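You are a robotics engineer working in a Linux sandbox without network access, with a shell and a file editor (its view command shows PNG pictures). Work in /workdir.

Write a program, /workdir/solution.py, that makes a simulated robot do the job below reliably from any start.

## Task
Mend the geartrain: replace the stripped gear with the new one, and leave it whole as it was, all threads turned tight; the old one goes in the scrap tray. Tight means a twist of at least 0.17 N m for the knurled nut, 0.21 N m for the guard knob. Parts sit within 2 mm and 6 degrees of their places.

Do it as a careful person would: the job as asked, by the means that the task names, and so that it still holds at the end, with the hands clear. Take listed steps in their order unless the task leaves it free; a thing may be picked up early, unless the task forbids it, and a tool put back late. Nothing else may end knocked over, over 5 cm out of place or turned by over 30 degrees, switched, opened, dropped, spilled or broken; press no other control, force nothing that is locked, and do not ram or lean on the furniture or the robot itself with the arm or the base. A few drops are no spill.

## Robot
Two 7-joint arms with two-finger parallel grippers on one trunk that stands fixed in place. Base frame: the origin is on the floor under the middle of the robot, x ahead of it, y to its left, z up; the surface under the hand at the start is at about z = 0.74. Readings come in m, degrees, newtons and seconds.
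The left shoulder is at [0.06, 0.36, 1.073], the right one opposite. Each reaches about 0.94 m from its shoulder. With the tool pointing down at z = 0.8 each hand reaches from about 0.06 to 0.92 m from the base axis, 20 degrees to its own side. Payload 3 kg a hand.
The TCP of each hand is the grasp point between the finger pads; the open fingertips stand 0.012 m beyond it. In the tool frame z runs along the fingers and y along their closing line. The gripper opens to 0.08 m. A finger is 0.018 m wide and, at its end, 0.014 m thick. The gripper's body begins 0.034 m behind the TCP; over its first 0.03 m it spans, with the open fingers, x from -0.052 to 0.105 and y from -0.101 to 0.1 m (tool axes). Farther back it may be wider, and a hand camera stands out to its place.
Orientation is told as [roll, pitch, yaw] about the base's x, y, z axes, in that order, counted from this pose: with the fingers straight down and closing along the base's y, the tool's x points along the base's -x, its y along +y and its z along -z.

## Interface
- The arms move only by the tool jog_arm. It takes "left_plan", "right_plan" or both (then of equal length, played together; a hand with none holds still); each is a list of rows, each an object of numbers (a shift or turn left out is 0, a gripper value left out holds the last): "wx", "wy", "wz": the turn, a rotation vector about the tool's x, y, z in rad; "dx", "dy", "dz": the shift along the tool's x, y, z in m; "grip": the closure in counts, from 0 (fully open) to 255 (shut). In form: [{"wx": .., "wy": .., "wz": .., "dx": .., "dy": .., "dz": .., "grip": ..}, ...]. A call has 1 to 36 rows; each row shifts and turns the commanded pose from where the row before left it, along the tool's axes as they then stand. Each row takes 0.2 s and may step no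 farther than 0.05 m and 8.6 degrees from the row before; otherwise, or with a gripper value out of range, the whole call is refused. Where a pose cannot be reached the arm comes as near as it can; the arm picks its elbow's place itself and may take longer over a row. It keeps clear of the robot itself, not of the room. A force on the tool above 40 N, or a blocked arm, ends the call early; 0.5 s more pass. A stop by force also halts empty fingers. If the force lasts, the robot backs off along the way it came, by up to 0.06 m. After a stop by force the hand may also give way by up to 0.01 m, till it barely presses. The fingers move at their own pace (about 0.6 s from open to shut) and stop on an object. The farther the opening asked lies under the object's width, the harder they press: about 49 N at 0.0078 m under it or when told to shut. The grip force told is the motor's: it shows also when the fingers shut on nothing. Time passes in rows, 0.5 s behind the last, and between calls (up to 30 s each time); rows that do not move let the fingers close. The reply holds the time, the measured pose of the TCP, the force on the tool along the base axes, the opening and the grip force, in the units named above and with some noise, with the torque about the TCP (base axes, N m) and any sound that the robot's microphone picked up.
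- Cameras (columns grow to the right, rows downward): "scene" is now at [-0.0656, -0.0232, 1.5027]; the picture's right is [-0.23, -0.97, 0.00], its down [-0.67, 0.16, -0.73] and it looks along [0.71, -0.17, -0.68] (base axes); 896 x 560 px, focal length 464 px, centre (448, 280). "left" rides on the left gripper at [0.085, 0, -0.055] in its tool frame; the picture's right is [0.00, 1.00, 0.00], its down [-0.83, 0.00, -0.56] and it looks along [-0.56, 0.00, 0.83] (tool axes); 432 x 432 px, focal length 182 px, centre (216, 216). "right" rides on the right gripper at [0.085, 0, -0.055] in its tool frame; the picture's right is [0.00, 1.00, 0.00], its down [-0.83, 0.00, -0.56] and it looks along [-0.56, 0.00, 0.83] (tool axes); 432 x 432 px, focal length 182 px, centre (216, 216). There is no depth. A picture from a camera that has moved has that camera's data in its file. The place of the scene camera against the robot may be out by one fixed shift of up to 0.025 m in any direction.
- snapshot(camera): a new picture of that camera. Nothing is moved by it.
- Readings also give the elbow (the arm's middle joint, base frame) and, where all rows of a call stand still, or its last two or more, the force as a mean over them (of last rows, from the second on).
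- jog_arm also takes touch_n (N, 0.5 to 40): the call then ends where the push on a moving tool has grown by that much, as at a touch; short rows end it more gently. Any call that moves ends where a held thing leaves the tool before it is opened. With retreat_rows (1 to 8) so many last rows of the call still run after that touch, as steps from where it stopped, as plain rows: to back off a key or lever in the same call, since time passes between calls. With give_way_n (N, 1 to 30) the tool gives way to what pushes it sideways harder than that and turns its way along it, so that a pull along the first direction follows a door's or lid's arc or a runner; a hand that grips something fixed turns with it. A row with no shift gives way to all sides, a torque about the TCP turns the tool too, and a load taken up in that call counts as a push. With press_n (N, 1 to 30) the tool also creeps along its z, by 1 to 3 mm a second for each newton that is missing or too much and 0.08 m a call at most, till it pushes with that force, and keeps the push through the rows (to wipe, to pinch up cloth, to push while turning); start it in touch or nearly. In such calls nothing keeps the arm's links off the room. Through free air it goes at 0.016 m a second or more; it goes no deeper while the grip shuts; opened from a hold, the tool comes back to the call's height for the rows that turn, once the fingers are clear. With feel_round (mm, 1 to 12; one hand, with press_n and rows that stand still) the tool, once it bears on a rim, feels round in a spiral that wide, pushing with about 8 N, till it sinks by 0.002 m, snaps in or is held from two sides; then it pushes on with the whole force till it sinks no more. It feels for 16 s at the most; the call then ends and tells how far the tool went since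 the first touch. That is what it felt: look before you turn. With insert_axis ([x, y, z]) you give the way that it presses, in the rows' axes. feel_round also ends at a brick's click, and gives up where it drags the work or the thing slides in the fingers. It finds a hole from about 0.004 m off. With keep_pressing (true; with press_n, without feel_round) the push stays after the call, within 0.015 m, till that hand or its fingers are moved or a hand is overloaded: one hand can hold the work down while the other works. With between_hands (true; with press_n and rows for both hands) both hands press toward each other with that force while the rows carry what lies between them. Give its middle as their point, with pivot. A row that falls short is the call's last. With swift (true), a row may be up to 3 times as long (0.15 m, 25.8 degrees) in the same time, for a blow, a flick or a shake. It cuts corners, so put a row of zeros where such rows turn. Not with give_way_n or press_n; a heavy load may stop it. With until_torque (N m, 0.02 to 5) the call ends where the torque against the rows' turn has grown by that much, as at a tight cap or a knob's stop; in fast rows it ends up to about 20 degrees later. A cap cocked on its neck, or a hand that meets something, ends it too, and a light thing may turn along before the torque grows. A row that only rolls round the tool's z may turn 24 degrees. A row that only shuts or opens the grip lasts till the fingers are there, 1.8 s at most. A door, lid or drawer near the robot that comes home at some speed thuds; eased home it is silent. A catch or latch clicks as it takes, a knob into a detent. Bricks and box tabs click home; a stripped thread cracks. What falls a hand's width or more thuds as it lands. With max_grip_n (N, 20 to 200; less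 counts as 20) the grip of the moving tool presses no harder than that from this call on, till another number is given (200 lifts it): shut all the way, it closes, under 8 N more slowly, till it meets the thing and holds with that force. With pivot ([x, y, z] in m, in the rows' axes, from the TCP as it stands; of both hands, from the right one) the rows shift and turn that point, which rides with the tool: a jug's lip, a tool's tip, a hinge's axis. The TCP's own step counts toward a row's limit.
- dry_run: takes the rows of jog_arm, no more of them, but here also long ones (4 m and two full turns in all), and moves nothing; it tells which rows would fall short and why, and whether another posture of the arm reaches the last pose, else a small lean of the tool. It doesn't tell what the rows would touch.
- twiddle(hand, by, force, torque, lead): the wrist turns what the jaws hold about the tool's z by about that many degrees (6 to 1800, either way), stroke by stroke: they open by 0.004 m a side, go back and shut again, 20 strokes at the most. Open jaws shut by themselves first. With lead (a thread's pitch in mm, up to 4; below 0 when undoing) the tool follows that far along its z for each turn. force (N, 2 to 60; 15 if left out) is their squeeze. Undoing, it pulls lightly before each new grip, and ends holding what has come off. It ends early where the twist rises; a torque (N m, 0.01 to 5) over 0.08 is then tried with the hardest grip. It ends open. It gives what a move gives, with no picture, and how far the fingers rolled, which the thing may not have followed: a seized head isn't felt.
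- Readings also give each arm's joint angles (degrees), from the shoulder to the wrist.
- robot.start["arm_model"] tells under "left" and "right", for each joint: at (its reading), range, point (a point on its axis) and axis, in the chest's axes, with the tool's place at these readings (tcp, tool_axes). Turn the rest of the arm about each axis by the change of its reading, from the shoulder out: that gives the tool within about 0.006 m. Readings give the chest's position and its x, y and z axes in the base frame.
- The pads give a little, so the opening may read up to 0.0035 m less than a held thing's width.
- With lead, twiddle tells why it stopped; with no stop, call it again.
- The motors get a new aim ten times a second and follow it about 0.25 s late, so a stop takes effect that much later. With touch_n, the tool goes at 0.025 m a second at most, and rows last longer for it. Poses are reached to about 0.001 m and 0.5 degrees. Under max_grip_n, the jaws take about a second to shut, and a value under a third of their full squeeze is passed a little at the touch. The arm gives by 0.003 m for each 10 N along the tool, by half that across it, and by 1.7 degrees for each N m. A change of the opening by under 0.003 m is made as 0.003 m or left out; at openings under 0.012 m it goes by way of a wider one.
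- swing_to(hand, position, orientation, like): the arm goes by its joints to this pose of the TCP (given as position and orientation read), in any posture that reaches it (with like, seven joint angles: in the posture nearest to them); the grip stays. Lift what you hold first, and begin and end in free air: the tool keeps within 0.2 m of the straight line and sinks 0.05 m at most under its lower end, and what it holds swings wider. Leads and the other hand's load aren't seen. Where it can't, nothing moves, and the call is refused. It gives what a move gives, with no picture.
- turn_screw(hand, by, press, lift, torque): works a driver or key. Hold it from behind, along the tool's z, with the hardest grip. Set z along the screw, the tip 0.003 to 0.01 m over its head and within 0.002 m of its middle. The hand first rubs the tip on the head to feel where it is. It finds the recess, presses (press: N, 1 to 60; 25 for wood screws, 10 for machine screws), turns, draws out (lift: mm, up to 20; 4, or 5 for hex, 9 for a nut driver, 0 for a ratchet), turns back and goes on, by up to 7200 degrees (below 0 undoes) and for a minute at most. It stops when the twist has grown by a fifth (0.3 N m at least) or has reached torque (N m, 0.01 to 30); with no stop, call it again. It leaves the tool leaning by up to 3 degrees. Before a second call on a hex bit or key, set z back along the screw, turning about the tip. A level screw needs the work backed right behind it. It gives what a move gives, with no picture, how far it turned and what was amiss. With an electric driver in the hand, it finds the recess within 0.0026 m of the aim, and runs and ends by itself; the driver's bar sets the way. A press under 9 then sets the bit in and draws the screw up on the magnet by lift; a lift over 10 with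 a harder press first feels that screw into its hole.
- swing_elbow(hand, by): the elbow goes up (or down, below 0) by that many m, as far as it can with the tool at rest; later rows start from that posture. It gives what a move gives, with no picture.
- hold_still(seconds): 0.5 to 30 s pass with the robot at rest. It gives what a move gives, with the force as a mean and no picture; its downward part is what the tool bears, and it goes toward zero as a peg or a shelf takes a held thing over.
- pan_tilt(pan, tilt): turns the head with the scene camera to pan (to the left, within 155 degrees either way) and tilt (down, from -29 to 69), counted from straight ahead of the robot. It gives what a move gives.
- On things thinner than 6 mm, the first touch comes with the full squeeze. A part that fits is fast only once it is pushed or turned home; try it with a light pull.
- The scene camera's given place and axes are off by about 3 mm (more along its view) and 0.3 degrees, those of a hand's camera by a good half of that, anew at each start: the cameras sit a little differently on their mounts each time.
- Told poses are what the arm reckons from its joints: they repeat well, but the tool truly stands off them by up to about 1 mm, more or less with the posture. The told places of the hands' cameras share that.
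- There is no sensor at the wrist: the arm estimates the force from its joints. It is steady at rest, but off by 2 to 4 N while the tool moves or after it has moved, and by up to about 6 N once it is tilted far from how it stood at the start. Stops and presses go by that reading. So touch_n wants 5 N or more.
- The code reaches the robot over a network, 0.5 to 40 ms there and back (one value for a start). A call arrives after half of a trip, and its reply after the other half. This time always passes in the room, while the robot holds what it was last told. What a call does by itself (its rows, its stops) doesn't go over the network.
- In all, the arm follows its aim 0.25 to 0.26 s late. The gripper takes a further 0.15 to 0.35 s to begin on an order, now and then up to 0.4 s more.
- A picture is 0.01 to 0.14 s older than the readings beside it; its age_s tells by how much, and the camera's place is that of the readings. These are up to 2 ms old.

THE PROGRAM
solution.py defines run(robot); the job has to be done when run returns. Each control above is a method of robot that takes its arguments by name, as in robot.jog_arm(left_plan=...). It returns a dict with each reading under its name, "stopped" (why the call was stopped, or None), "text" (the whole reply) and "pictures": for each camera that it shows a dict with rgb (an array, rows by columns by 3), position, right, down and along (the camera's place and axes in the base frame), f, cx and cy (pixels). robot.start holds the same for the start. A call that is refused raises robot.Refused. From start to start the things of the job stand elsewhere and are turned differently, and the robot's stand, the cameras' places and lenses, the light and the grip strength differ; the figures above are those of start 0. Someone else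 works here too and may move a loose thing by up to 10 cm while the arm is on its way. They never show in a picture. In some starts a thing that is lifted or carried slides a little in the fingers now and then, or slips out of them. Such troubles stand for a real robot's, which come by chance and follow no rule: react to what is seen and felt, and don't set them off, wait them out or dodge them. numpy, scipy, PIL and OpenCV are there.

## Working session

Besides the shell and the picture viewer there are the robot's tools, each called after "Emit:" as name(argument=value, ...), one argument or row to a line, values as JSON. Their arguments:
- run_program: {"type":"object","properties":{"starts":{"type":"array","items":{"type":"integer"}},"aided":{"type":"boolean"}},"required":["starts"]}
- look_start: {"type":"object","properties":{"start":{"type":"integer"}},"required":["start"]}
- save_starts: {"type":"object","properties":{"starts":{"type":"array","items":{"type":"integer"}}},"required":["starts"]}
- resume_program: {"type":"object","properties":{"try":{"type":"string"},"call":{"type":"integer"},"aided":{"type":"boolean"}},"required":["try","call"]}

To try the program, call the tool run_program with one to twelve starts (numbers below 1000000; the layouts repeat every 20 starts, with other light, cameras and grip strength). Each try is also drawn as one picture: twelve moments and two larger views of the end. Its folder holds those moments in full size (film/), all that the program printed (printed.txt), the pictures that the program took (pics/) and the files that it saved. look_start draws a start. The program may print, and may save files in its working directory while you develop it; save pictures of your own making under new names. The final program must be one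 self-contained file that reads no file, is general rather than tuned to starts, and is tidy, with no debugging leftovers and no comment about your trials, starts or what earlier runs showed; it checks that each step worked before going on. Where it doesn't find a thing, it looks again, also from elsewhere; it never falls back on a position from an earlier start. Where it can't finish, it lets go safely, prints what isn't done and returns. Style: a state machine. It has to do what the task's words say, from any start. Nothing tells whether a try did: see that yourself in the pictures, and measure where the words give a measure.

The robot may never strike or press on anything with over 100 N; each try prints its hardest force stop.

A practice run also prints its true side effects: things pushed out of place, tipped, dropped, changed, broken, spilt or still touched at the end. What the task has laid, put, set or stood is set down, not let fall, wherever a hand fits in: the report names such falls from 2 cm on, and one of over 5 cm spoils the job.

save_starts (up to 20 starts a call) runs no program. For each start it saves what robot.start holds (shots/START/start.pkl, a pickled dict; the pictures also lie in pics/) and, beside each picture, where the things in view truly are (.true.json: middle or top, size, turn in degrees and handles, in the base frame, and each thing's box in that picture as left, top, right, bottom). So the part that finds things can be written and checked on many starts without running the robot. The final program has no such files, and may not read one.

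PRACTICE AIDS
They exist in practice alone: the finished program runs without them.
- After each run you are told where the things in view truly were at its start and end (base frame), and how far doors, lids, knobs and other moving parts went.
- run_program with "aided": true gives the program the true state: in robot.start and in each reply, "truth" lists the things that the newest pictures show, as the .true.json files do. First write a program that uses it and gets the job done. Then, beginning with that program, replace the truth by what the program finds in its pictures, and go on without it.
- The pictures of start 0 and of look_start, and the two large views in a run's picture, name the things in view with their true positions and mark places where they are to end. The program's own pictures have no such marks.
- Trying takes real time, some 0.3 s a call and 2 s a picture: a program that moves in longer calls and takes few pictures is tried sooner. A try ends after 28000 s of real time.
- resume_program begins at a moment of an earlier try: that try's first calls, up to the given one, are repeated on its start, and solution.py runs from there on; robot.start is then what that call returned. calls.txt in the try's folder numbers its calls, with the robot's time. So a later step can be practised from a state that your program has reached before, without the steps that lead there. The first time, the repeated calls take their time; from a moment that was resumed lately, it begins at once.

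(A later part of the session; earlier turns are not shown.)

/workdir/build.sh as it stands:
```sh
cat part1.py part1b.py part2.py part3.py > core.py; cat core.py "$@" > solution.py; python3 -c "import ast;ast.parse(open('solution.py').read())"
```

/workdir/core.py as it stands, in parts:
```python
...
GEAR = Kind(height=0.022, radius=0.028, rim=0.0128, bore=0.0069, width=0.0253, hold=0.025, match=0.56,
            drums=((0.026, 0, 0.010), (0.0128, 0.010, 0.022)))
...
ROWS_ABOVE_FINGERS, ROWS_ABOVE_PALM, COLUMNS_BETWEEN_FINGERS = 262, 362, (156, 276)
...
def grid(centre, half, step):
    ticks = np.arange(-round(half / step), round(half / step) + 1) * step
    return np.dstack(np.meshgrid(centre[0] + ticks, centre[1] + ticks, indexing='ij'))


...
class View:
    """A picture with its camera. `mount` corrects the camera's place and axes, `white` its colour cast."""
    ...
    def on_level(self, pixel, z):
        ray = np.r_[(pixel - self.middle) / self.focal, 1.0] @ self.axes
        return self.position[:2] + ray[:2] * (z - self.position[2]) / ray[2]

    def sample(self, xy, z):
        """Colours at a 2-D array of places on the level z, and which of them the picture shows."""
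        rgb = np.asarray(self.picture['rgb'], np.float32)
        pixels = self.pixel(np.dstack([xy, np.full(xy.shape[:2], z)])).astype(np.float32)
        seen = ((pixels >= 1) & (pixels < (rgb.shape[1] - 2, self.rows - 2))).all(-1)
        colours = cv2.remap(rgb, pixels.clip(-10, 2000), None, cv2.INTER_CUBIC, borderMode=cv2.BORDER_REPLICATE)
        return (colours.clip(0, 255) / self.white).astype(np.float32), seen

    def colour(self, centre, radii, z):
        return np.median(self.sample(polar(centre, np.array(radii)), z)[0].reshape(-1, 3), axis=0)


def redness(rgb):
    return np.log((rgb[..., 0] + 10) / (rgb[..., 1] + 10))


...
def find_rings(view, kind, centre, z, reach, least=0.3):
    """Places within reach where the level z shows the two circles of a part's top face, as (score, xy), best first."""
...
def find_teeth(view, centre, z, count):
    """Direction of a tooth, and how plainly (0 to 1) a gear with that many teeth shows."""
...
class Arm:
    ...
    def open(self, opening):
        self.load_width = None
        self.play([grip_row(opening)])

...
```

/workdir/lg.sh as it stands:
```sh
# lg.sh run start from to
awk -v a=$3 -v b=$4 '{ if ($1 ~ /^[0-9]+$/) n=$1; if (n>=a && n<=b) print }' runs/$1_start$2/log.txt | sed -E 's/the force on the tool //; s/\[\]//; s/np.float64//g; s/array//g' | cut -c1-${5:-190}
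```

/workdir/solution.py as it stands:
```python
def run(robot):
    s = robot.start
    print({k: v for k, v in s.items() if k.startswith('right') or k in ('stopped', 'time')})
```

```bash
cd /workdir; sh build.sh; ls runs/*/log.txt | wc -l; grep -H "passed its limit" runs/*/log.txt | cut -c1-260 | sed 's/_play<//' | tail -30; echo; grep -h -A7 "== STATE measure" runs/024_start30*/log.txt | cut -c1-250
```

```text
74
runs/009_start13/log.txt:grip t 556.8 p [0.7532, -0.2234, 0.7723] e [3.6, -8.6, -3.8] o [1.8, -0.9, 30.3] F [1.5, -0.3, -1.9] Tz 0.27 w 0.0489 g 0.1 stopped in row 1 (right hand): the force on the tool passed its limit at 47 N (the readings are from after the 
runs/009_start15/log.txt:stroke10 t 693.8 p [0.7157, -0.0357, 0.834] e [1.0, -1.6, -0.7] o [0.1, -0.2, 130.9] F [3.4, 4.1, -0.5] Tz 0.05 w 0.029 g 42.0 stopped in row 4 (right hand): the force on the tool passed its limit at 40 N (the readings are from after t
runs/009_start2/log.txt:table t 24.2 p [0.6201, -0.3103, 0.7526] e [0.1, -0.3, 7.6] o [-0.1, -0.1, -0.2] F [1.2, -0.6, 0.2] Tz 0.19 w 0.01 g 0.1 stopped in row 7 (right hand): the force on the tool passed its limit at 40 N (the readings are from after the stop
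runs/009_start2/log.txt:stroke9 t 692.9 p [0.7152, -0.084, 0.8345] e [0.2, -0.0, -0.5] o [-0.1, -0.4, 86.3] F [-0.9, 0.0, 1.7] Tz 0.22 w 0.0289 g 45.6 stopped in row 6 (right hand): the force on the tool passed its limit at 40 N (the readings are from after th
runs/009_start3/log.txt:stroke9 t 598.1 p [0.6652, -0.1762, 0.8348] e [0.0, -0.0, -0.1] o [0.1, -0.1, 118.6] F [0.6, -0.7, 1.8] Tz 0.56 w 0.0289 g 37.1 stopped in row 5 (right hand): the force on the tool passed its limit at 40 N (the readings are from after t
runs/009_start3/log.txt:back t 601.8 p [0.6614, -0.1711, 0.833] e [-3.8, 5.1, -1.8] o [-0.7, -0.1, -95.7] F [1.4, 1.0, -0.2] Tz 0.18 w 0.0398 g 0.0 stopped in row 7 (right hand): the force on the tool passed its limit at 40 N (the readings are from after the s
runs/009_start3/log.txt:stroke10 t 712.5 p [0.6648, 0.0162, 0.8345] e [-0.4, 0.3, -0.5] o [-0.1, -0.1, 123.2] F [5.6, 2.6, 0.4] Tz 0.13 w 0.0289 g 37.4 stopped in row 5 (right hand): the force on the tool passed its limit at 40 N (the readings are from after t
runs/009_start5/log.txt:move t 335.4 p [0.7346, -0.3599, 0.7786] e [-0.4, -0.9, 13.6] o [0.2, -0.1, 30.1] F [-2.0, 1.4, -0.1] Tz 0.01 w 0.0522 g 0.0 stopped in row 3 (right hand): the force on the tool passed its limit at 40 N (the readings are from after the 
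runs/009_start5/log.txt:move t 351.0 p [0.7348, -0.3589, 0.7799] e [-0.2, 0.1, 14.9] o [-0.2, 0.2, 29.5] F [0.3, 2.6, 0.3] Tz -0.04 w 0.0525 g 0.1 stopped in row 3 (right hand): the force on the tool passed its limit at 40 N (the readings are from after the st
runs/009_start5/log.txt:move t 359.2 p [0.7346, -0.3575, 0.7788] e [-0.4, 1.5, 13.8] o [0.3, -0.1, 30.3] F [-1.7, 2.8, -0.4] Tz -0.08 w 0.0531 g 0.1 stopped in row 4 (right hand): the force on the tool passed its limit at 40 N (the readings are from after the 
runs/009_start6/log.txt:stroke9 t 452.5 p [0.6653, -0.1718, 0.8039] e [0.1, 0.8, -0.2] o [-0.1, -0.3, 92.4] F [-0.6, -1.5, 2.0] Tz 0.23 w 0.0218 g 50.2 stopped in row 6 (right hand): the force on the tool passed its limit at 40 N (the readings are from after t
runs/009_start6/log.txt:stroke10 t 456.4 p [0.665, -0.1726, 0.804] e [-0.3, -1.0, -0.1] o [-0.1, -0.2, 98.3] F [-1.1, -2.4, 2.0] Tz 0.42 w 0.022 g 49.5 stopped in row 6 (right hand): the force on the tool passed its limit at 40 N (the readings are from after t
runs/009_start6/log.txt:stroke9 t 573.9 p [0.6647, -0.2766, 0.8339] e [-0.3, -0.6, -1.1] o [0.4, -0.3, 101.8] F [-4.7, -2.4, 3.7] Tz 0.5 w 0.0288 g 49.9 stopped in row 5 (right hand): the force on the tool passed its limit at 40 N (the readings are from after 
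runs/009_start6/log.txt:stroke10 t 578.9 p [0.665, -0.2765, 0.8338] e [0.0, -0.5, -1.2] o [0.3, -0.4, 51.3] F [-0.3, -2.8, 1.0] Tz 0.08 w 0.0288 g 49.9 stopped in row 7 (right hand): the force on the tool passed its limit at 40 N (the readings are from after t
runs/009_start6/log.txt:stroke9 t 672.1 p [0.6651, -0.0835, 0.8337] e [-0.0, 0.4, -0.8] o [0.0, -0.2, 95.3] F [-0.8, -0.3, 0.7] Tz 0.01 w 0.0288 g 49.7 stopped in row 6 (right hand): the force on the tool passed its limit at 40 N (the readings are from after t
runs/009_start6/log.txt:stroke10 t 676.7 p [0.6652, -0.0847, 0.8337] e [0.2, -0.7, -1.3] o [0.0, -0.3, 127.6] F [-4.6, -3.4, 2.3] Tz 0.16 w 0.0286 g 49.9 stopped in row 5 (right hand): the force on the tool passed its limit at 40 N (the readings are from after
runs/009_start9/log.txt:stroke10 t 578.0 p [0.715, -0.2261, 0.8343] e [0.1, 0.0, -0.5] o [0.0, -0.4, 87.1] F [3.3, 1.3, -0.3] Tz 0.17 w 0.029 g 37.8 stopped in row 6 (right hand): the force on the tool passed its limit at 40 N (the readings are from after the 
runs/009_start9/log.txt:stroke9 t 673.1 p [0.7151, -0.0342, 0.8344] e [0.1, -0.3, -0.4] o [0.0, 0.0, 126.4] F [-0.2, 0.6, 0.0] Tz 0.03 w 0.0288 g 37.7 stopped in row 5 (right hand): the force on the tool passed its limit at 40 N (the readings are from after th
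runs/009_start9/log.txt:stroke10 t 677.6 p [0.7154, -0.0342, 0.8354] e [0.4, -0.2, 0.4] o [0.1, -0.5, 134.1] F [0.9, 2.3, -0.1] Tz 0.29 w 0.0293 g 37.9 stopped in row 4 (right hand): the force on the tool passed its limit at 40 N (the readings are from after t
runs/013_start0/log.txt:170 travel<pick<upto t 305.1 p [0.6074, -0.2224, 0.8106] o [0.7, 0.1, 79.1] F [2.2, -0.7, -1.7] Tz -0.08 w 0.0217 g 0.0  stopped in row 31: passed its limit at 58 N (the readings are from after th 
runs/013_start0/log.txt:171 open<_collect<_run_module_as_main t 306.9 p [0.5971, -0.2203, 0.8103] o [0.5, -0.2, 79.8] F [2.4, 1.1, -0.7] Tz -0.1 w 0.0363 g 0.1  stopped in row 1: passed its limit at 60 N (the readings are from after the 
runs/013_start16/log.txt:20 shift<feel_down<measure t 34.0 p [0.5861, -0.0488, 0.7522] o [0.0, 0.0, 9.9] F [0.4, 1.0, -0.3] Tz 0.09 w 0.0003 g 0.1 {'touch_n': 6} stopped in row 5: passed its limit at 40 N (the readings are from after the 
runs/013_start6/log.txt:179 shift<feel_down<park t 313.2 p [0.4946, -0.2002, 0.7603] o [0.2, -0.1, 89.9] F [-0.5, -0.1, 1.1] Tz 0.03 w 0.0136 g 50.1 {'touch_n': 7} stopped in row 7: passed its limit at 40 N (the readings are from after the 
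runs/018_start200/log.txt:20 shift<feel_down t 33.8 p [0.5389, -0.1472, 0.7518] o [0.0, 0.1, 10.1] F [0.0, 0.0, 0.6] Tz 0.12 w 0.0094 g 3.3 {'touch_n': 6} stopped in row 5: passed its limit at 40 N (the readings are from after the 
runs/018_start200/log.txt:21 move<measure t 34.3 p [0.5384, -0.1471, 0.7518] o [-0.1, 0.1, 10.1] F [0.5, 0.0, 0.3] Tz 0.1 w 0.008 g 0.0  stopped in row 1: passed its limit at 40 N (the readings are from after the 
runs/018_start200/log.txt:27 shift<feel_down t 44.3 p [0.5393, -0.1472, 0.752] o [0.3, -0.1, 10.1] F [1.4, -0.3, 0.9] Tz 0.04 w 0.0099 g 0.1 {'touch_n': 6} stopped in row 5: passed its limit at 40 N (the readings are from after the 
runs/019_start200/log.txt:200 travel<look_over t 344.7 p [0.687, -0.0753, 0.8551] o [-1.6, 0.6, 164.4] F [0.1, -1.0, 0.5] Tz -0.04 w 0.0798 g 0.1  stopped in row 5: passed its limit at 40 N (the readings are from after the 
runs/021_start212/log.txt:218 travel<park<_park t 372.9 p [0.663, -0.1246, 0.8129] o [-0.1, 0.1, 54.6] F [1.0, 0.4, -6.3] Tz -0.05 w 0.0214 g 40.9  stopped in row 3: passed its limit at 40 N (the readings are from after the 
runs/021_start222/log.txt:256 travel<park<_park t 450.8 p [0.7137, -0.174, 0.81] o [0.0, 0.4, 54.7] F [0.4, 0.0, -4.4] Tz 0.03 w 0.0213 g 45.1  stopped in row 3: passed its limit at 40 N (the readings are from after the 
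runs/021_start224/log.txt:217 shift<lift_off<pick t 373.6 p [0.714, -0.1729, 0.8061] o [0.1, 0.0, 54.9] F [-0.6, -0.8, -1.9] Tz -0.04 w 0.0216 g 44.4  stopped in row 6: passed its limit at 40 N (the readings are from after the 

== STATE measure None
   > free_spot (array([ 0.5352, -0.1508]), np.float64(10.0))
15 travel<measure<_run_module_as_main t 25.7 p [0.5354, -0.1506, 0.7894] o [-0.3, -0.1, 9.9] F [0.4, -0.3, 0.5] Tz 0.04 w 0.08 g 0.2   
16 open<measure<_run_module_as_main t 27.1 p [0.5354, -0.1508, 0.7894] o [-0.3, -0.1, 9.9] F [0.4, -0.5, 0.4] Tz 0.03 w 0.0198 g 0.1   
17 shift<feel_down<measure t 29.2 p [0.5352, -0.1512, 0.759] o [-0.3, -0.1, 9.9] F [-0.1, 0.5, 0.7] Tz 0.03 w 0.0198 g 0.1 {'touch_n': 6}  
18 shift<feel_down<measure t 31.4 p [0.5355, -0.1511, 0.7527] o [-0.1, -0.1, 10.0] F [-0.3, -0.1, 0.1] Tz 0.03 w 0.0198 g 0.2 {'touch_n': 6} stopped in row 9: changed by as much as was asked; the commanded pose now l 
19 move<measure<_run_module_as_main t 32.1 p [0.5345, -0.1508, 0.7577] o [-0.1, -0.1, 9.9] F [-0.3, 0.2, -0.3] Tz -0.02 w 0.0198 g 0.0   
20 shift<feel_down<measure t 34.3 p [0.5347, -0.1503, 0.7527] o [0.1, 0.4, 9.9] F [0.1, -0.8, 1.1] Tz 0.05 w 0.0198 g 0.0 {'touch_n': 6} stopped in row 8: changed by as much as was asked; the commanded pose now l 
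--
== STATE measure None
   > free_spot (array([0.4855358 , 0.05054323]), np.float64(10.0))
15 travel<measure<_run_module_as_main t 24.6 p [0.4854, 0.0513, 0.7895] o [0.0, 0.1, 9.8] F [-1.0, -0.6, 2.2] Tz 0.0 w 0.0802 g 0.1   
16 open<measure<_run_module_as_main t 25.9 p [0.4854, 0.0512, 0.7895] o [0.0, 0.0, 9.8] F [-1.1, -0.6, 2.1] Tz 0.01 w 0.0198 g 0.0   
17 shift<feel_down<measure t 28.1 p [0.4859, 0.0515, 0.7591] o [0.0, 0.0, 9.9] F [-1.3, 0.2, 2.6] Tz 0.01 w 0.0198 g 0.1 {'touch_n': 6}  
18 shift<feel_down<measure t 30.5 p [0.4856, 0.0515, 0.752] o [0.0, 0.0, 9.8] F [-1.7, 0.1, 2.5] Tz -0.01 w 0.0198 g 0.1 {'touch_n': 6} stopped in row 9: changed by as much as was asked; the commanded pose now l 
19 move<measure<_run_module_as_main t 31.2 p [0.4856, 0.0503, 0.757] o [0.0, 0.0, 9.8] F [-1.7, 1.1, 1.2] Tz 0.0 w 0.0198 g 0.1   
20 shift<feel_down<measure t 33.4 p [0.4854, 0.0507, 0.752] o [0.0, 0.0, 9.8] F [-1.1, 0.9, 1.7] Tz 0.11 w 0.0198 g 0.0 {'touch_n': 6} stopped in row 8: changed by as much as was asked; the commanded pose now l 
```

```bash
cd /workdir; cat flip.py | head -40; sh lg.sh 021 212 205 224 210; echo; sh lg.sh 021 224 208 222 210
```

```text
# ======================= INJECTED FLIPS =======================
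_orig_park = Job.park
def _park(self):
    part, arm, bench = self.part, self.arm, self.bench
    done = self.__dict__.setdefault('flipped', set())
    r = _orig_park(self)
    if part.name in done or part.name not in ('guard', 'nut'): return r
    done.add(part.name); keep = self.part, self.troubles; self.part = part; log('SETUP flip', part.name); self.errands.insert(0, (part.name, State.PARK))
    if part.kind is GUARD:
        side = 1 if int(self.robot.start['pictures']['right']['rgb'].sum()) % 2 else -1
        yaw = bench.facing + (0 if side > 0 else 180)
        if not wrist_range(part.xy)[0] - 25 < yaw < wrist_range(part.xy)[1] + 25: yaw = bench.facing
        arm.open(0.058); self.travel(part.xy, yaw, 0.81, (0, -28)); arm.move(part.xy, bench.table + 0.025, step=0.005, touch_n=12); arm.shut()
        goal = bench.at(0, 0.105); arm.move(part.xy, 0.86)
        arm.follow([np.r_[bench.at(0, 0.125), 0.86, yaw, 0, 70]]); arm.feel_down(bench.table + 0.05); arm.open(0.06); arm.adopt(); arm.move(arm.aim[:2], 0.88)
        self.travel(goal, bench.facing, 0.9); self.look(); self.part = part; part.xy = goal
        return State.SEARCH
    self.pose = part.pose(bench.table).flipped()
    for k in range(2):
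        self.seize(); self.stand()
        if k == 0:
            s = self.search()
            if s is not State.SEIZE: break
    self.top_side = UP; self.troubles = 0; log('SETUP done')
    return State.SEARCH
Job.park = _park
205 travel<identify<_run_module_as_main t 355.1 p [0.6651, -0.1223, 0.8348] o [0.2, -0.2, 31.3] F [1.1, -0.4, -0.6] Tz 0.02 w 0.0357 g 0.0   
207 PIC 33 identify-_run_module_as_main t 356.1
   > ring_near [0.6648, -0.1219]
208 travel<identify<_run_module_as_main t 359.4 p [0.6655, -0.1227, 0.8346] o [0.0, 0.1, -58.7] F [0.8, -0.5, -0.8] Tz -0.01 w 0.0357 g 0.0   
210 PIC 34 identify-_run_module_as_main t 360.4
   > ring_near [0.665, -0.1222]
   shaft [ 0.6648 -0.1219] [(([ 0.66489418, -0.17628487]), 28), (([ 0.66501526, -0.07541576]), 20)]
== STATE next None
== STATE fetch collar
== STATE pick collar
211 open<pick<_run_module_as_main t 361.2 p [0.6655, -0.1228, 0.8346] o [0.0, 0.1, -58.7] F [0.9, -0.4, -0.7] Tz 0.03 w 0.0357 g 0.1   
   >> pick_yaw [55.0, 0.012] cpu 0.0
212 travel<pick<_run_module_as_main t 365.3 p [0.6649, -0.1227, 0.8461] o [-0.1, 0.1, 54.8] F [1.3, 0.8, -0.7] Tz 0.04 w 0.0357 g 0.0   
213 move<pick<_run_module_as_main t 368.0 p [0.6652, -0.1224, 0.7948] o [-0.1, 0.1, 54.7] F [0.6, -0.4, 1.5] Tz 0.1 w 0.0357 g 0.0 {'touch_n': 12}  
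214 shut<pick<_run_module_as_main t 369.1 p [0.6648, -0.122, 0.7947] o [-0.1, 0.1, 55.2] F [-1.0, 0.2, 0.9] Tz 0.0 w 0.0229 g 41.3   
216 PIC 35 seen_in_hand-lift_off-pick t 370.1
     TRUE thrust collar [0.665, -0.122, 0.786] -90.0 0
   > ring_near None
   > seen_in_hand None
217 shift<lift_off<pick t 371.8 p [0.6639, -0.1234, 0.8059] o [0.2, 0.2, 54.9] F [5.3, 2.0, -24.4] Tz 0.04 w 0.0217 g 41.2   
== STATE park collar
   > free_spot (([0.52497912, 0.08018547]), (20.0))
218 travel<park<_park t 372.9 p [0.663, -0.1246, 0.8129] o [-0.1, 0.1, 54.6] F [1.0, 0.4, -6.3] Tz -0.05 w 0.0214 g 40.9  stopped in row 3: passed its limit at 40 N (the readings are from after the 
   > after State.RECOVER
== STATE recover collar
219 shift<recover<_run_module_as_main t 374.4 p [0.6625, -0.1241, 0.8325] o [-0.1, 0.0, 54.6] F [0.4, 0.3, -0.9] Tz 0.0 w 0.0 g 32.0  stopped in row 6: the held thing left the tool; the commanded pose is now t 
   > after State.RECOVER
== STATE recover collar
220 open<recover<_run_module_as_main t 375.5 p [0.6625, -0.1241, 0.8322] o [-0.1, 0.1, 54.6] F [0.3, -0.1, -0.8] Tz 0.0 w 0.0121 g 0.2   
221 shift<recover<_run_module_as_main t 377.4 p [0.6628, -0.1237, 0.8582] o [-0.1, 0.0, 54.6] F [1.0, -0.4, -1.7] Tz 0.07 w 0.0121 g 0.1   
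== STATE search collar
222 open<search<_run_module_as_main t 378.9 p [0.6622, -0.1245, 0.8575] o [-0.1, 0.0, 54.6] F [1.0, -0.3, -0.5] Tz 0.04 w 0.08 g 0.0   
223 travel<look_over<look_round t 382.9 p [0.6541, -0.1308, 0.9492] o [-0.1, -0.2, 161.2] F [0.6, 0.5, -1.5] Tz 0.03 w 0.08 g 0.1   

208 travel<identify<_run_module_as_main t 361.0 p [0.715, -0.1717, 0.8345] o [0.1, 0.2, -63.9] F [-0.5, 0.0, -0.7] Tz -0.1 w 0.0356 g 0.0   
210 PIC 34 identify-_run_module_as_main t 362.0
   > ring_near [0.7148, -0.1721]
   shaft [ 0.7148 -0.172 ] [(([ 0.71484462, -0.22629732]), 28), (([ 0.71452503, -0.12533869]), 20)]
== STATE next None
== STATE fetch collar
== STATE pick collar
211 open<pick<_run_module_as_main t 362.7 p [0.7151, -0.1718, 0.8344] o [0.1, 0.2, -63.8] F [-0.5, -0.1, -0.8] Tz -0.11 w 0.0356 g 0.1   
   >> pick_yaw [55.0, 0.012] cpu 0.0
212 travel<pick<_run_module_as_main t 366.9 p [0.7151, -0.1721, 0.8455] o [0.0, -0.2, 54.8] F [-1.5, 0.6, -0.4] Tz -0.13 w 0.0356 g 0.1   
213 move<pick<_run_module_as_main t 369.6 p [0.7148, -0.1715, 0.7959] o [0.0, -0.2, 54.8] F [-0.8, 0.2, 0.2] Tz -0.27 w 0.0356 g 0.0 {'touch_n': 12}  
214 shut<pick<_run_module_as_main t 370.7 p [0.7149, -0.1715, 0.7961] o [0.0, -0.2, 54.8] F [-0.7, -0.3, 0.7] Tz -0.23 w 0.0226 g 43.5   
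216 PIC 35 seen_in_hand-lift_off-pick t 371.7
     TRUE thrust collar [0.715, -0.172, 0.786] -90.0 0
   > ring_near None
   > seen_in_hand None
217 shift<lift_off<pick t 373.6 p [0.714, -0.1729, 0.8061] o [0.1, 0.0, 54.9] F [-0.6, -0.8, -1.9] Tz -0.04 w 0.0216 g 44.4  stopped in row 6: passed its limit at 40 N (the readings are from after the 
   > after State.RECOVER
== STATE recover collar
218 shift<recover<_run_module_as_main t 375.6 p [0.7138, -0.1729, 0.8312] o [0.1, 0.0, 54.9] F [-1.4, 0.2, 1.2] Tz -0.05 w 0.0 g 33.8  stopped in row 7: the held thing left the tool; the commanded pose is now t
   > after State.RECOVER
== STATE recover collar
219 open<recover<_run_module_as_main t 376.5 p [0.7139, -0.1729, 0.8312] o [0.2, 0.0, 54.9] F [-1.5, -0.1, 1.2] Tz -0.05 w 0.012 g 0.1   
220 shift<recover<_run_module_as_main t 378.4 p [0.714, -0.1727, 0.8568] o [0.1, 0.0, 54.9] F [-0.9, 0.4, 0.6] Tz -0.14 w 0.012 g 0.0   
== STATE search collar
221 open<search<_run_module_as_main t 379.9 p [0.714, -0.1727, 0.8568] o [0.2, 0.0, 54.9] F [-0.8, 0.5, 0.4] Tz -0.14 w 0.0801 g 0.1   
222 travel<look_over<look_round t 383.6 p [0.7032, -0.1811, 0.9504] o [-0.1, 0.1, 155.8] F [-0.5, -0.3, -0.1] Tz -0.11 w 0.0801 g 0.1   
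```

```bash
cd /workdir; cat > /tmp/g2.py <<'E'
import sys,json,cv2,numpy as np,glob
sys.path.insert(0,'/workdir')
from core import *
def load(f):
    j=json.load(open(f[:-3]+'json')); j['rgb']=cv2.imread(f)[...,::-1].copy(); return j
ims=[]
for n in (295,298,329,361):
    v=View(load(f'runs/023_start301/pics/{n}_right.png'),rows=ROWS_ABOVE_PALM)
    rgb,_=v.sample(grid((0.6184,-0.2432),0.04,0.00025),0.75); ims.append((rgb*1.6).clip(0,255).astype(np.uint8)[...,::-1])
cv2.imwrite('view/a.png',np.hstack(ims))
for d in sorted(glob.glob('runs/02[34]_start*')):
    out=[]
    fs=sorted(glob.glob(d+'/pics/*_right.png'))
    for f in fs:
        p=load(f)
        if not (0.84<p['position'][2]<0.875): continue
        v=View(p,rows=ROWS_ABOVE_PALM); tcp=v.on_level(np.array([216,235.]),0.762)
        r=find_rings(v,GEAR,tcp,0.762,0.03,0.42)
        if r and abs(redness(v.colour(r[0][1],[0.009,0.01],0.762)))<0.25:
            xy=r[0][1]; a,pl=find_teeth(v,xy,0.75,26); out.append('%s z%.2f s%.2f a%.1f p%.2f'%(f[-13:-10],p['position'][2],r[0][0],a,pl))
    print(d[-3:],' | '.join(out[:6]))
E
OMP_NUM_THREADS=1 python3 /tmp/g2.py
```

```text
300 370 z0.87 s0.60 a-0.9 p0.85 | 373 z0.85 s0.53 a-0.6 p0.72
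301 295 z0.87 s0.63 a-1.5 p0.66 | 298 z0.85 s0.56 a-1.0 p0.23 | 326 z0.87 s0.59 a-1.5 p0.59 | 329 z0.85 s0.54 a-2.6 p0.24 | 358 z0.87 s0.58 a-1.7 p0.49 | 361 z0.85 s0.55 a-1.6 p0.16
302 293 z0.87 s0.54 a3.6 p0.87 | 297 z0.85 s0.62 a3.7 p0.89
303 297 z0.87 s0.55 a4.8 p0.75 | 300 z0.85 s0.59 a4.9 p0.75 | 318 z0.86 s0.43 a-4.8 p0.10
304 291 z0.87 s0.54 a-6.6 p0.85 | 294 z0.87 s0.58 a-6.7 p0.80 | 298 z0.85 s0.58 a-6.6 p0.75
305 297 z0.87 s0.60 a-1.2 p0.87 | 300 z0.87 s0.60 a-0.9 p0.72 | 303 z0.85 s0.51 a-1.3 p0.63 | 339 z0.87 s0.62 a-1.2 p0.76 | 342 z0.85 s0.57 a-1.5 p0.59
306 292 z0.87 s0.68 a-4.2 p0.58 | 296 z0.85 s0.70 a-3.7 p0.48
307 295 z0.87 s0.66 a-6.1 p0.58 | 298 z0.85 s0.56 a-6.0 p0.73
308 293 z0.87 s0.53 a-1.4 p0.60 | 296 z0.85 s0.54 a-1.4 p0.66
309 458 z0.87 s0.44 a-5.0 p0.04 | 546 z0.87 s0.61 a-2.7 p0.73 | 549 z0.85 s0.57 a-2.7 p0.50 | 567 z0.86 s0.43 a-2.7 p0.10 | 612 z0.87 s0.43 a-6.5 p0.02 | 626 z0.86 s0.45 a6.7 p0.05
310 332 z0.87 s0.59 a0.1 p0.83 | 335 z0.85 s0.54 a0.3 p0.79
311 298 z0.87 s0.59 a3.2 p0.77 | 301 z0.85 s0.47 a3.1 p0.41
300 335 z0.87 s0.57 a-0.6 p0.69 | 339 z0.85 s0.56 a-0.8 p0.77
301 295 z0.87 s0.56 a-1.3 p0.67 | 298 z0.85 s0.51 a-1.8 p0.27
```

View /workdir/view/a.png

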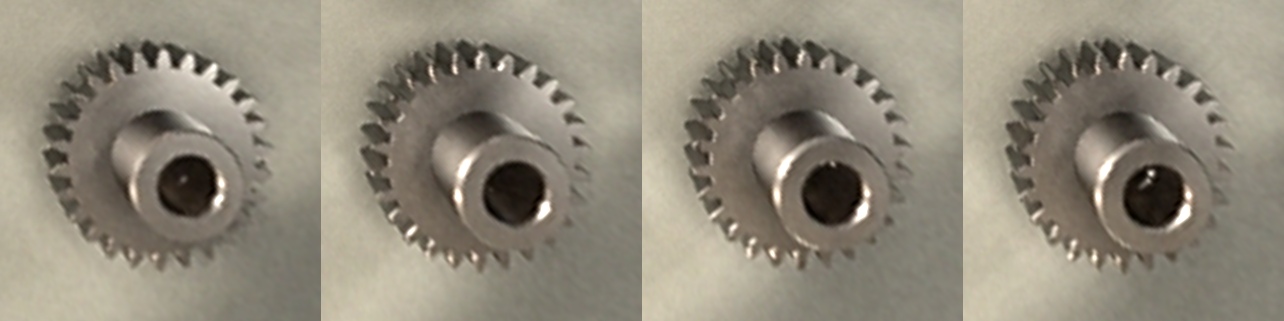

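```bash
cd /workdir; cat tray.py; grep -H -E "slipped|slid" runs/*/printed.txt | sed 's/.*txt://' | sort | uniq -c | sort -rn; grep -l "Scrap the stripped gear: it slipped" runs/*/printed.txt; grep -l "TRAY" runs/*/solution.py | wc -l; grep -l "INJECTED TRAY\|_scrap" runs/*/solution.py
```

```text
# ======================= INJECTED DROP OVER THE TRAY =======================
_orig_feel = Arm.feel_down
def _feel(self, z, touch_n=7):
    j = self.robot.job
    if sys._getframe(1).f_code.co_name == 'scrap' and not hasattr(j, 'tray_dropped'):
        j.tray_dropped = True; w = self.load_width; self.load_width = None
        log('DROP over tray', self.position)
        self.play([grip_row(self.opening + 0.007), row(), row(), row()]); self.load_width = w
        self.play([grip_row(0)])
    return _orig_feel(self, z, touch_n)
Arm.feel_down = _feel
     20 Scrap the stripped gear: it slipped out of the fingers.
     20 Park the guard: it slipped out of the fingers.
     17 Park the collar: it slipped out of the fingers.
     15 Fit the new gear: it slipped out of the fingers.
     13 Park the left knob: it slipped out of the fingers.
     12 Fit the nut: it slipped out of the fingers.
     12 Fit the guard: it slipped out of the fingers.
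     11 Park the right knob: it slipped out of the fingers.
     11 Park the nut: it slipped out of the fingers.
     10 Fit the collar: it slipped out of the fingers.
      7 Fit the nut: it slid in the fingers.
      5 Fit the right knob: it slipped out of the fingers.
      4 Fit the right knob: it slid in the fingers.
      4 Fit the nut: it slides over its thread, so it has to be turned over.
      4 Fit the left knob: it slipped out of the fingers.
      4 Fit the left knob: it slid in the fingers.
      3 Stand the guard: it slipped out of the fingers.
      3 Recover the collar: it slipped out of the fingers.
      2 Pick the collar: it slipped out of the fingers.
      1 new gear trouble it slipped out of the fingers
      1 Stand the new gear: it slipped out of the fingers.
      1 Seize the guard: it slipped out of the fingers.
      1 Fit the collar: it slid in the fingers.
runs/012_start7/printed.txt
runs/018_start202/printed.txt
runs/018_start203/printed.txt
runs/018_start210/printed.txt
runs/018_start211/printed.txt
runs/019_start200/printed.txt
runs/019_start215/printed.txt
runs/019_start216/printed.txt
runs/020_start200/printed.txt
runs/020_start212/printed.txt
runs/020_start214/printed.txt
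runs/020_start216/printed.txt
runs/020_start217/printed.txt
runs/022_start212/printed.txt
runs/022_start221/printed.txt
runs/022_start222/printed.txt
runs/022_start224/printed.txt
90
runs/010_start1/solution.py
runs/010_start13/solution.py
runs/010_start3/solution.py
runs/011_start3/solution.py
runs/012_start0/solution.py
runs/012_start1/solution.py
runs/012_start10/solution.py
runs/012_start11/solution.py
runs/012_start13/solution.py
runs/012_start17/solution.py
runs/012_start19/solution.py
runs/012_start2/solution.py
runs/012_start5/solution.py
runs/012_start6/solution.py
runs/012_start7/solution.py
runs/012_start9/solution.py
runs/013_start0/solution.py
runs/013_start1/solution.py
runs/013_start12/solution.py
runs/013_start14/solution.py
runs/013_start15/solution.py
runs/013_start16/solution.py
runs/013_start18/solution.py
runs/013_start2/solution.py
runs/013_start3/solution.py
runs/013_start4/solution.py
runs/013_start6/solution.py
runs/013_start8/solution.py
runs/014_start103/solution.py
runs/014_start104/solution.py
runs/014_start108/solution.py
runs/014_start112/solution.py
runs/014_start114/solution.py
runs/014_start115/solution.py
runs/014_start116/solution.py
runs/014_start118/solution.py
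runs/014_start29/solution.py
runs/014_start33/solution.py
runs/014_start45/solution.py
runs/014_start47/solution.py
runs/015_start0/solution.py
runs/016_start0/solution.py
runs/017_start104/solution.py
runs/017_start118/solution.py
runs/017_start29/solution.py
runs/017_start47/solution.py
runs/018_start200/solution.py
runs/018_start201/solution.py
runs/018_start202/solution.py
runs/018_start203/solution.py
runs/018_start205/solution.py
runs/018_start206/solution.py
runs/018_start210/solution.py
runs/018_start211/solution.py
runs/019_start200/solution.py
runs/019_start212/solution.py
runs/019_start213/solution.py
runs/019_start214/solution.py
runs/019_start215/solution.py
runs/019_start216/solution.py
runs/019_start217/solution.py
runs/019_start219/solution.py
runs/020_start200/solution.py
runs/020_start212/solution.py
runs/020_start213/solution.py
runs/020_start214/solution.py
runs/020_start216/solution.py
runs/020_start217/solution.py
runs/021_start212/solution.py
runs/021_start221/solution.py
runs/021_start222/solution.py
runs/021_start224/solution.py
runs/022_start212/solution.py
runs/022_start221/solution.py
runs/022_start222/solution.py
runs/022_start224/solution.py
runs/023_start300/solution.py
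runs/023_start301/solution.py
runs/023_start302/solution.py
runs/023_start303/solution.py
runs/023_start304/solution.py
runs/023_start305/solution.py
runs/023_start306/solution.py
runs/023_start307/solution.py
runs/023_start308/solution.py
runs/023_start309/solution.py
runs/023_start310/solution.py
runs/023_start311/solution.py
runs/024_start300/solution.py
runs/024_start301/solution.py
```

```bash
cd /workdir; cat > /tmp/t.py <<'E'
import glob,pickle,numpy as np
n=0
for d in sorted(glob.glob('runs/0*_start*')):
    fs=sorted(glob.glob(d+'/[0-9]*.pkl')); c=[]
    for f in fs:
        try: t=pickle.load(open(f,'rb')).get('truth')
        except Exception: t=None
        for x in t or []:
            if x['name']=='scrap tray' and 'centre' in x: c.append(x['centre'][:2])
    if c:
        n+=1; m=np.ptp(c,axis=0).max()
        if m>0.003: print(d,round(m,3),c[0],c[-1])
print(n)
E
python3 /tmp/t.py; grep -h "not where it was" runs/*/printed.txt | sort | uniq -c | sort -rn; grep -h -B3 -A12 "DROP over tray" runs/022_start212/log.txt | cut -c1-200 | head -30
```

```text
runs/009_start10 0.019 [0.632, 0.104] [0.637, 0.119]
runs/020_start212 0.047 [0.67, 0.13] [0.717, 0.095]
runs/020_start214 0.064 [0.67, 0.03] [0.734, -0.016]
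runs/020_start216 0.044 [0.72, 0.13] [0.676, 0.094]
71
     13 Pick the right knob: it is not where it was.
      9 Pick the nut: it is not where it was.
      9 Pick the collar: it is not where it was.
      7 Pick the new gear: it is not where it was.
      6 Pick the stripped gear: it is not where it was.
      4 Pick the left knob: it is not where it was.
      4 Pick the guard: it is not where it was.
      2 guard trouble it is not where it was
      1 new gear trouble it is not where it was
449 PIC 77 scrap-_run_module_as_main t 782.6
     TRUE stripped gear [0.664, 0.13, 0.847] -136.0 0
   > note_tray True
DROP over tray [0.6639 0.13   0.8597]
450 _feel<scrap<_run_module_as_main t 784.1 p [0.6639, 0.13, 0.8597] o [0.0, -0.1, 9.7] F [0.7, -0.9, 0.2] Tz 0.07 w 0.0322 g 0.0   
451 _feel<scrap<_run_module_as_main t 785.2 p [0.6639, 0.13, 0.8597] o [0.0, -0.1, 9.7] F [0.7, -0.9, 0.2] Tz 0.09 w 0.0 g 30.0   
   > after State.RECOVER
== STATE recover stripped gear
452 open<recover<_run_module_as_main t 786.3 p [0.6639, 0.13, 0.8597] o [0.0, -0.1, 9.7] F [0.7, -0.9, 0.2] Tz 0.08 w 0.0121 g 0.1   
453 shift<recover<_run_module_as_main t 788.2 p [0.6639, 0.1298, 0.8852] o [0.0, -0.1, 9.7] F [0.4, -0.8, -1.9] Tz 0.1 w 0.0121 g 0.1   
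== STATE search stripped gear
454 open<search<_run_module_as_main t 789.5 p [0.6639, 0.1298, 0.8852] o [0.0, -0.1, 9.7] F [0.5, -0.8, -2.0] Tz 0.09 w 0.0797 g 0.1   
455 travel<look_over<look_round t 791.8 p [0.6195, 0.1427, 0.9502] o [0.2, 0.0, -37.9] F [1.3, -0.7, -0.1] Tz 0.07 w 0.0797 g 0.1   
457 PIC 78 look_over-look_round-likely_places t 792.8
     TRUE stripped gear [0.664, 0.13, 0.755] -136.0 0
458 travel<look_over<look_round t 796.7 p [0.6284, 0.1109, 0.9504] o [0.1, 0.2, 70.6] F [1.3, 0.7, 0.2] Tz 0.1 w 0.0797 g 0.1   
```

```bash
cd /workdir; cat > /tmp/t.py <<'E'
import glob,pickle,numpy as np
for d in ('runs/020_start212','runs/020_start214','runs/020_start216'):
    last=None
    for f in sorted(glob.glob(d+'/[0-9]*.pkl')):
        o=pickle.load(open(f,'rb'))
        for x in o.get('truth') or []:
            if x['name']=='scrap tray' and 'centre' in x:
                if last and np.abs(np.subtract(last[1],x['centre'][:2])).max()>0.002: print(d,last,'->',f.split('/')[-1],x['centre'][:2],x['yaw'])
                last=(f.split('/')[-1],x['centre'][:2],x['yaw'])
E
python3 /tmp/t.py; cat runs/020_start214/printed.txt
```

```text
runs/020_start212 ('070_look_over-look_round-examine.pkl', [0.67, 0.13], -90.0) -> 071_look_over-look_round-likely_places.pkl [0.713, 0.1] -150.0
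runs/020_start212 ('077_look_over-look_round-examine.pkl', [0.713, 0.1], -150.0) -> 078_look_over-look_round-likely_places.pkl [0.717, 0.095] -150.0
runs/020_start214 ('150_look_over-look_round-examine.pkl', [0.67, 0.03], -90.0) -> 151_look_over-look_round-likely_places.pkl [0.715, -0.002] -150.0
runs/020_start214 ('157_look_over-look_round-examine.pkl', [0.715, -0.002], -150.0) -> 158_look_over-look_round-likely_places.pkl [0.718, -0.008] -150.0
runs/020_start214 ('171_look_over-look_round-examine.pkl', [0.718, -0.008], -150.0) -> 172_look_over-look_round-likely_places.pkl [0.734, -0.016] -165.0
runs/020_start216 ('069_look_over-look_round-examine.pkl', [0.72, 0.13], -90.0) -> 070_look_over-look_round-likely_places.pkl [0.676, 0.094] -25.0
Park the right knob: it slipped out of the fingers.
Park the left knob: it slipped out of the fingers.
Park the guard: it slipped out of the fingers.
Park the collar: it slipped out of the fingers.
Scrap the stripped gear: it slipped out of the fingers.
Seize the stripped gear: the fingers did not close on it.
Seize the stripped gear: the fingers did not close on it.
Seize the stripped gear: the fingers do not get round it.
Seize the stripped gear: the fingers did not close on it.
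Fit the collar: it slipped out of the fingers.
Fit the nut: it slipped out of the fingers.
Tighten the nut: it does not get tight.
Tighten the nut: it does not get tight.
Tighten the nut: it does not get tight.
Tighten the nut: it does not get tight.
Tighten the nut: it does not get tight.
Tighten the nut: it does not get tight.
Tighten the nut: it does not get tight.
Tighten the nut: it does not get tight.
Tighten the nut: it does not get tight.
Stopped, because the trouble does not end. Not done: fit the nut, fit the guard, fit the right knob, fit the left knob.
```

```bash
cd /workdir; cat ed.py; grep -n "def fits_ring\|def feel_down\|def scrap\|def fetch" part*.py; awk 'length>120{print FILENAME":"FNR": "length}' part1.py part1b.py part2.py part3.py | tr '\n' ' '
```

```text
class F:
    def __init__(s,p): s.p=p;s.s=open(p).read()
    def sub(s,a,b):
        assert s.s.count(a)==1,(s.s.count(a),a)
        s.s=s.s.replace(a,b);return s
    def between(s,a,b,new):
        i=s.s.index(a);j=s.s.index(b,i) if b else len(s.s);s.s=s.s[:i]+new+s.s[j:];return s
    def save(s): open(s.p,'w').write(s.s)
part2.py:127:    def feel_down(self, z, touch_n=7):
part2.py:205:    def fits_ring(self, view, xy, z):
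part3.py:387:    def fetch(self):
part3.py:564:    def scrap(self):
part1.py:218: 130 part1.py:344: 124 part1b.py:36: 124 part1b.py:37: 128 part1b.py:42: 122 part1b.py:65: 123 part1b.py:81: 121 part1b.py:90: 123 part1b.py:126: 124 part1b.py:131: 125 part1b.py:151: 128 part1b.py:167: 123 part1b.py:171: 122 part1b.py:187: 129 part2.py:7: 121 part2.py:40: 121 part2.py:191: 121 part2.py:208: 121 part2.py:213: 121 part2.py:215: 121 part2.py:302: 121 part2.py:317: 124 part2.py:319: 131 part2.py:324: 125 part2.py:357: 122 part2.py:360: 121 part2.py:365: 126 part2.py:369: 121 part2.py:386: 126 part2.py:392: 123 part2.py:402: 122 part2.py:403: 129 part3.py:178: 125 part3.py:191: 123 part3.py:208: 121 part3.py:571: 132 
```

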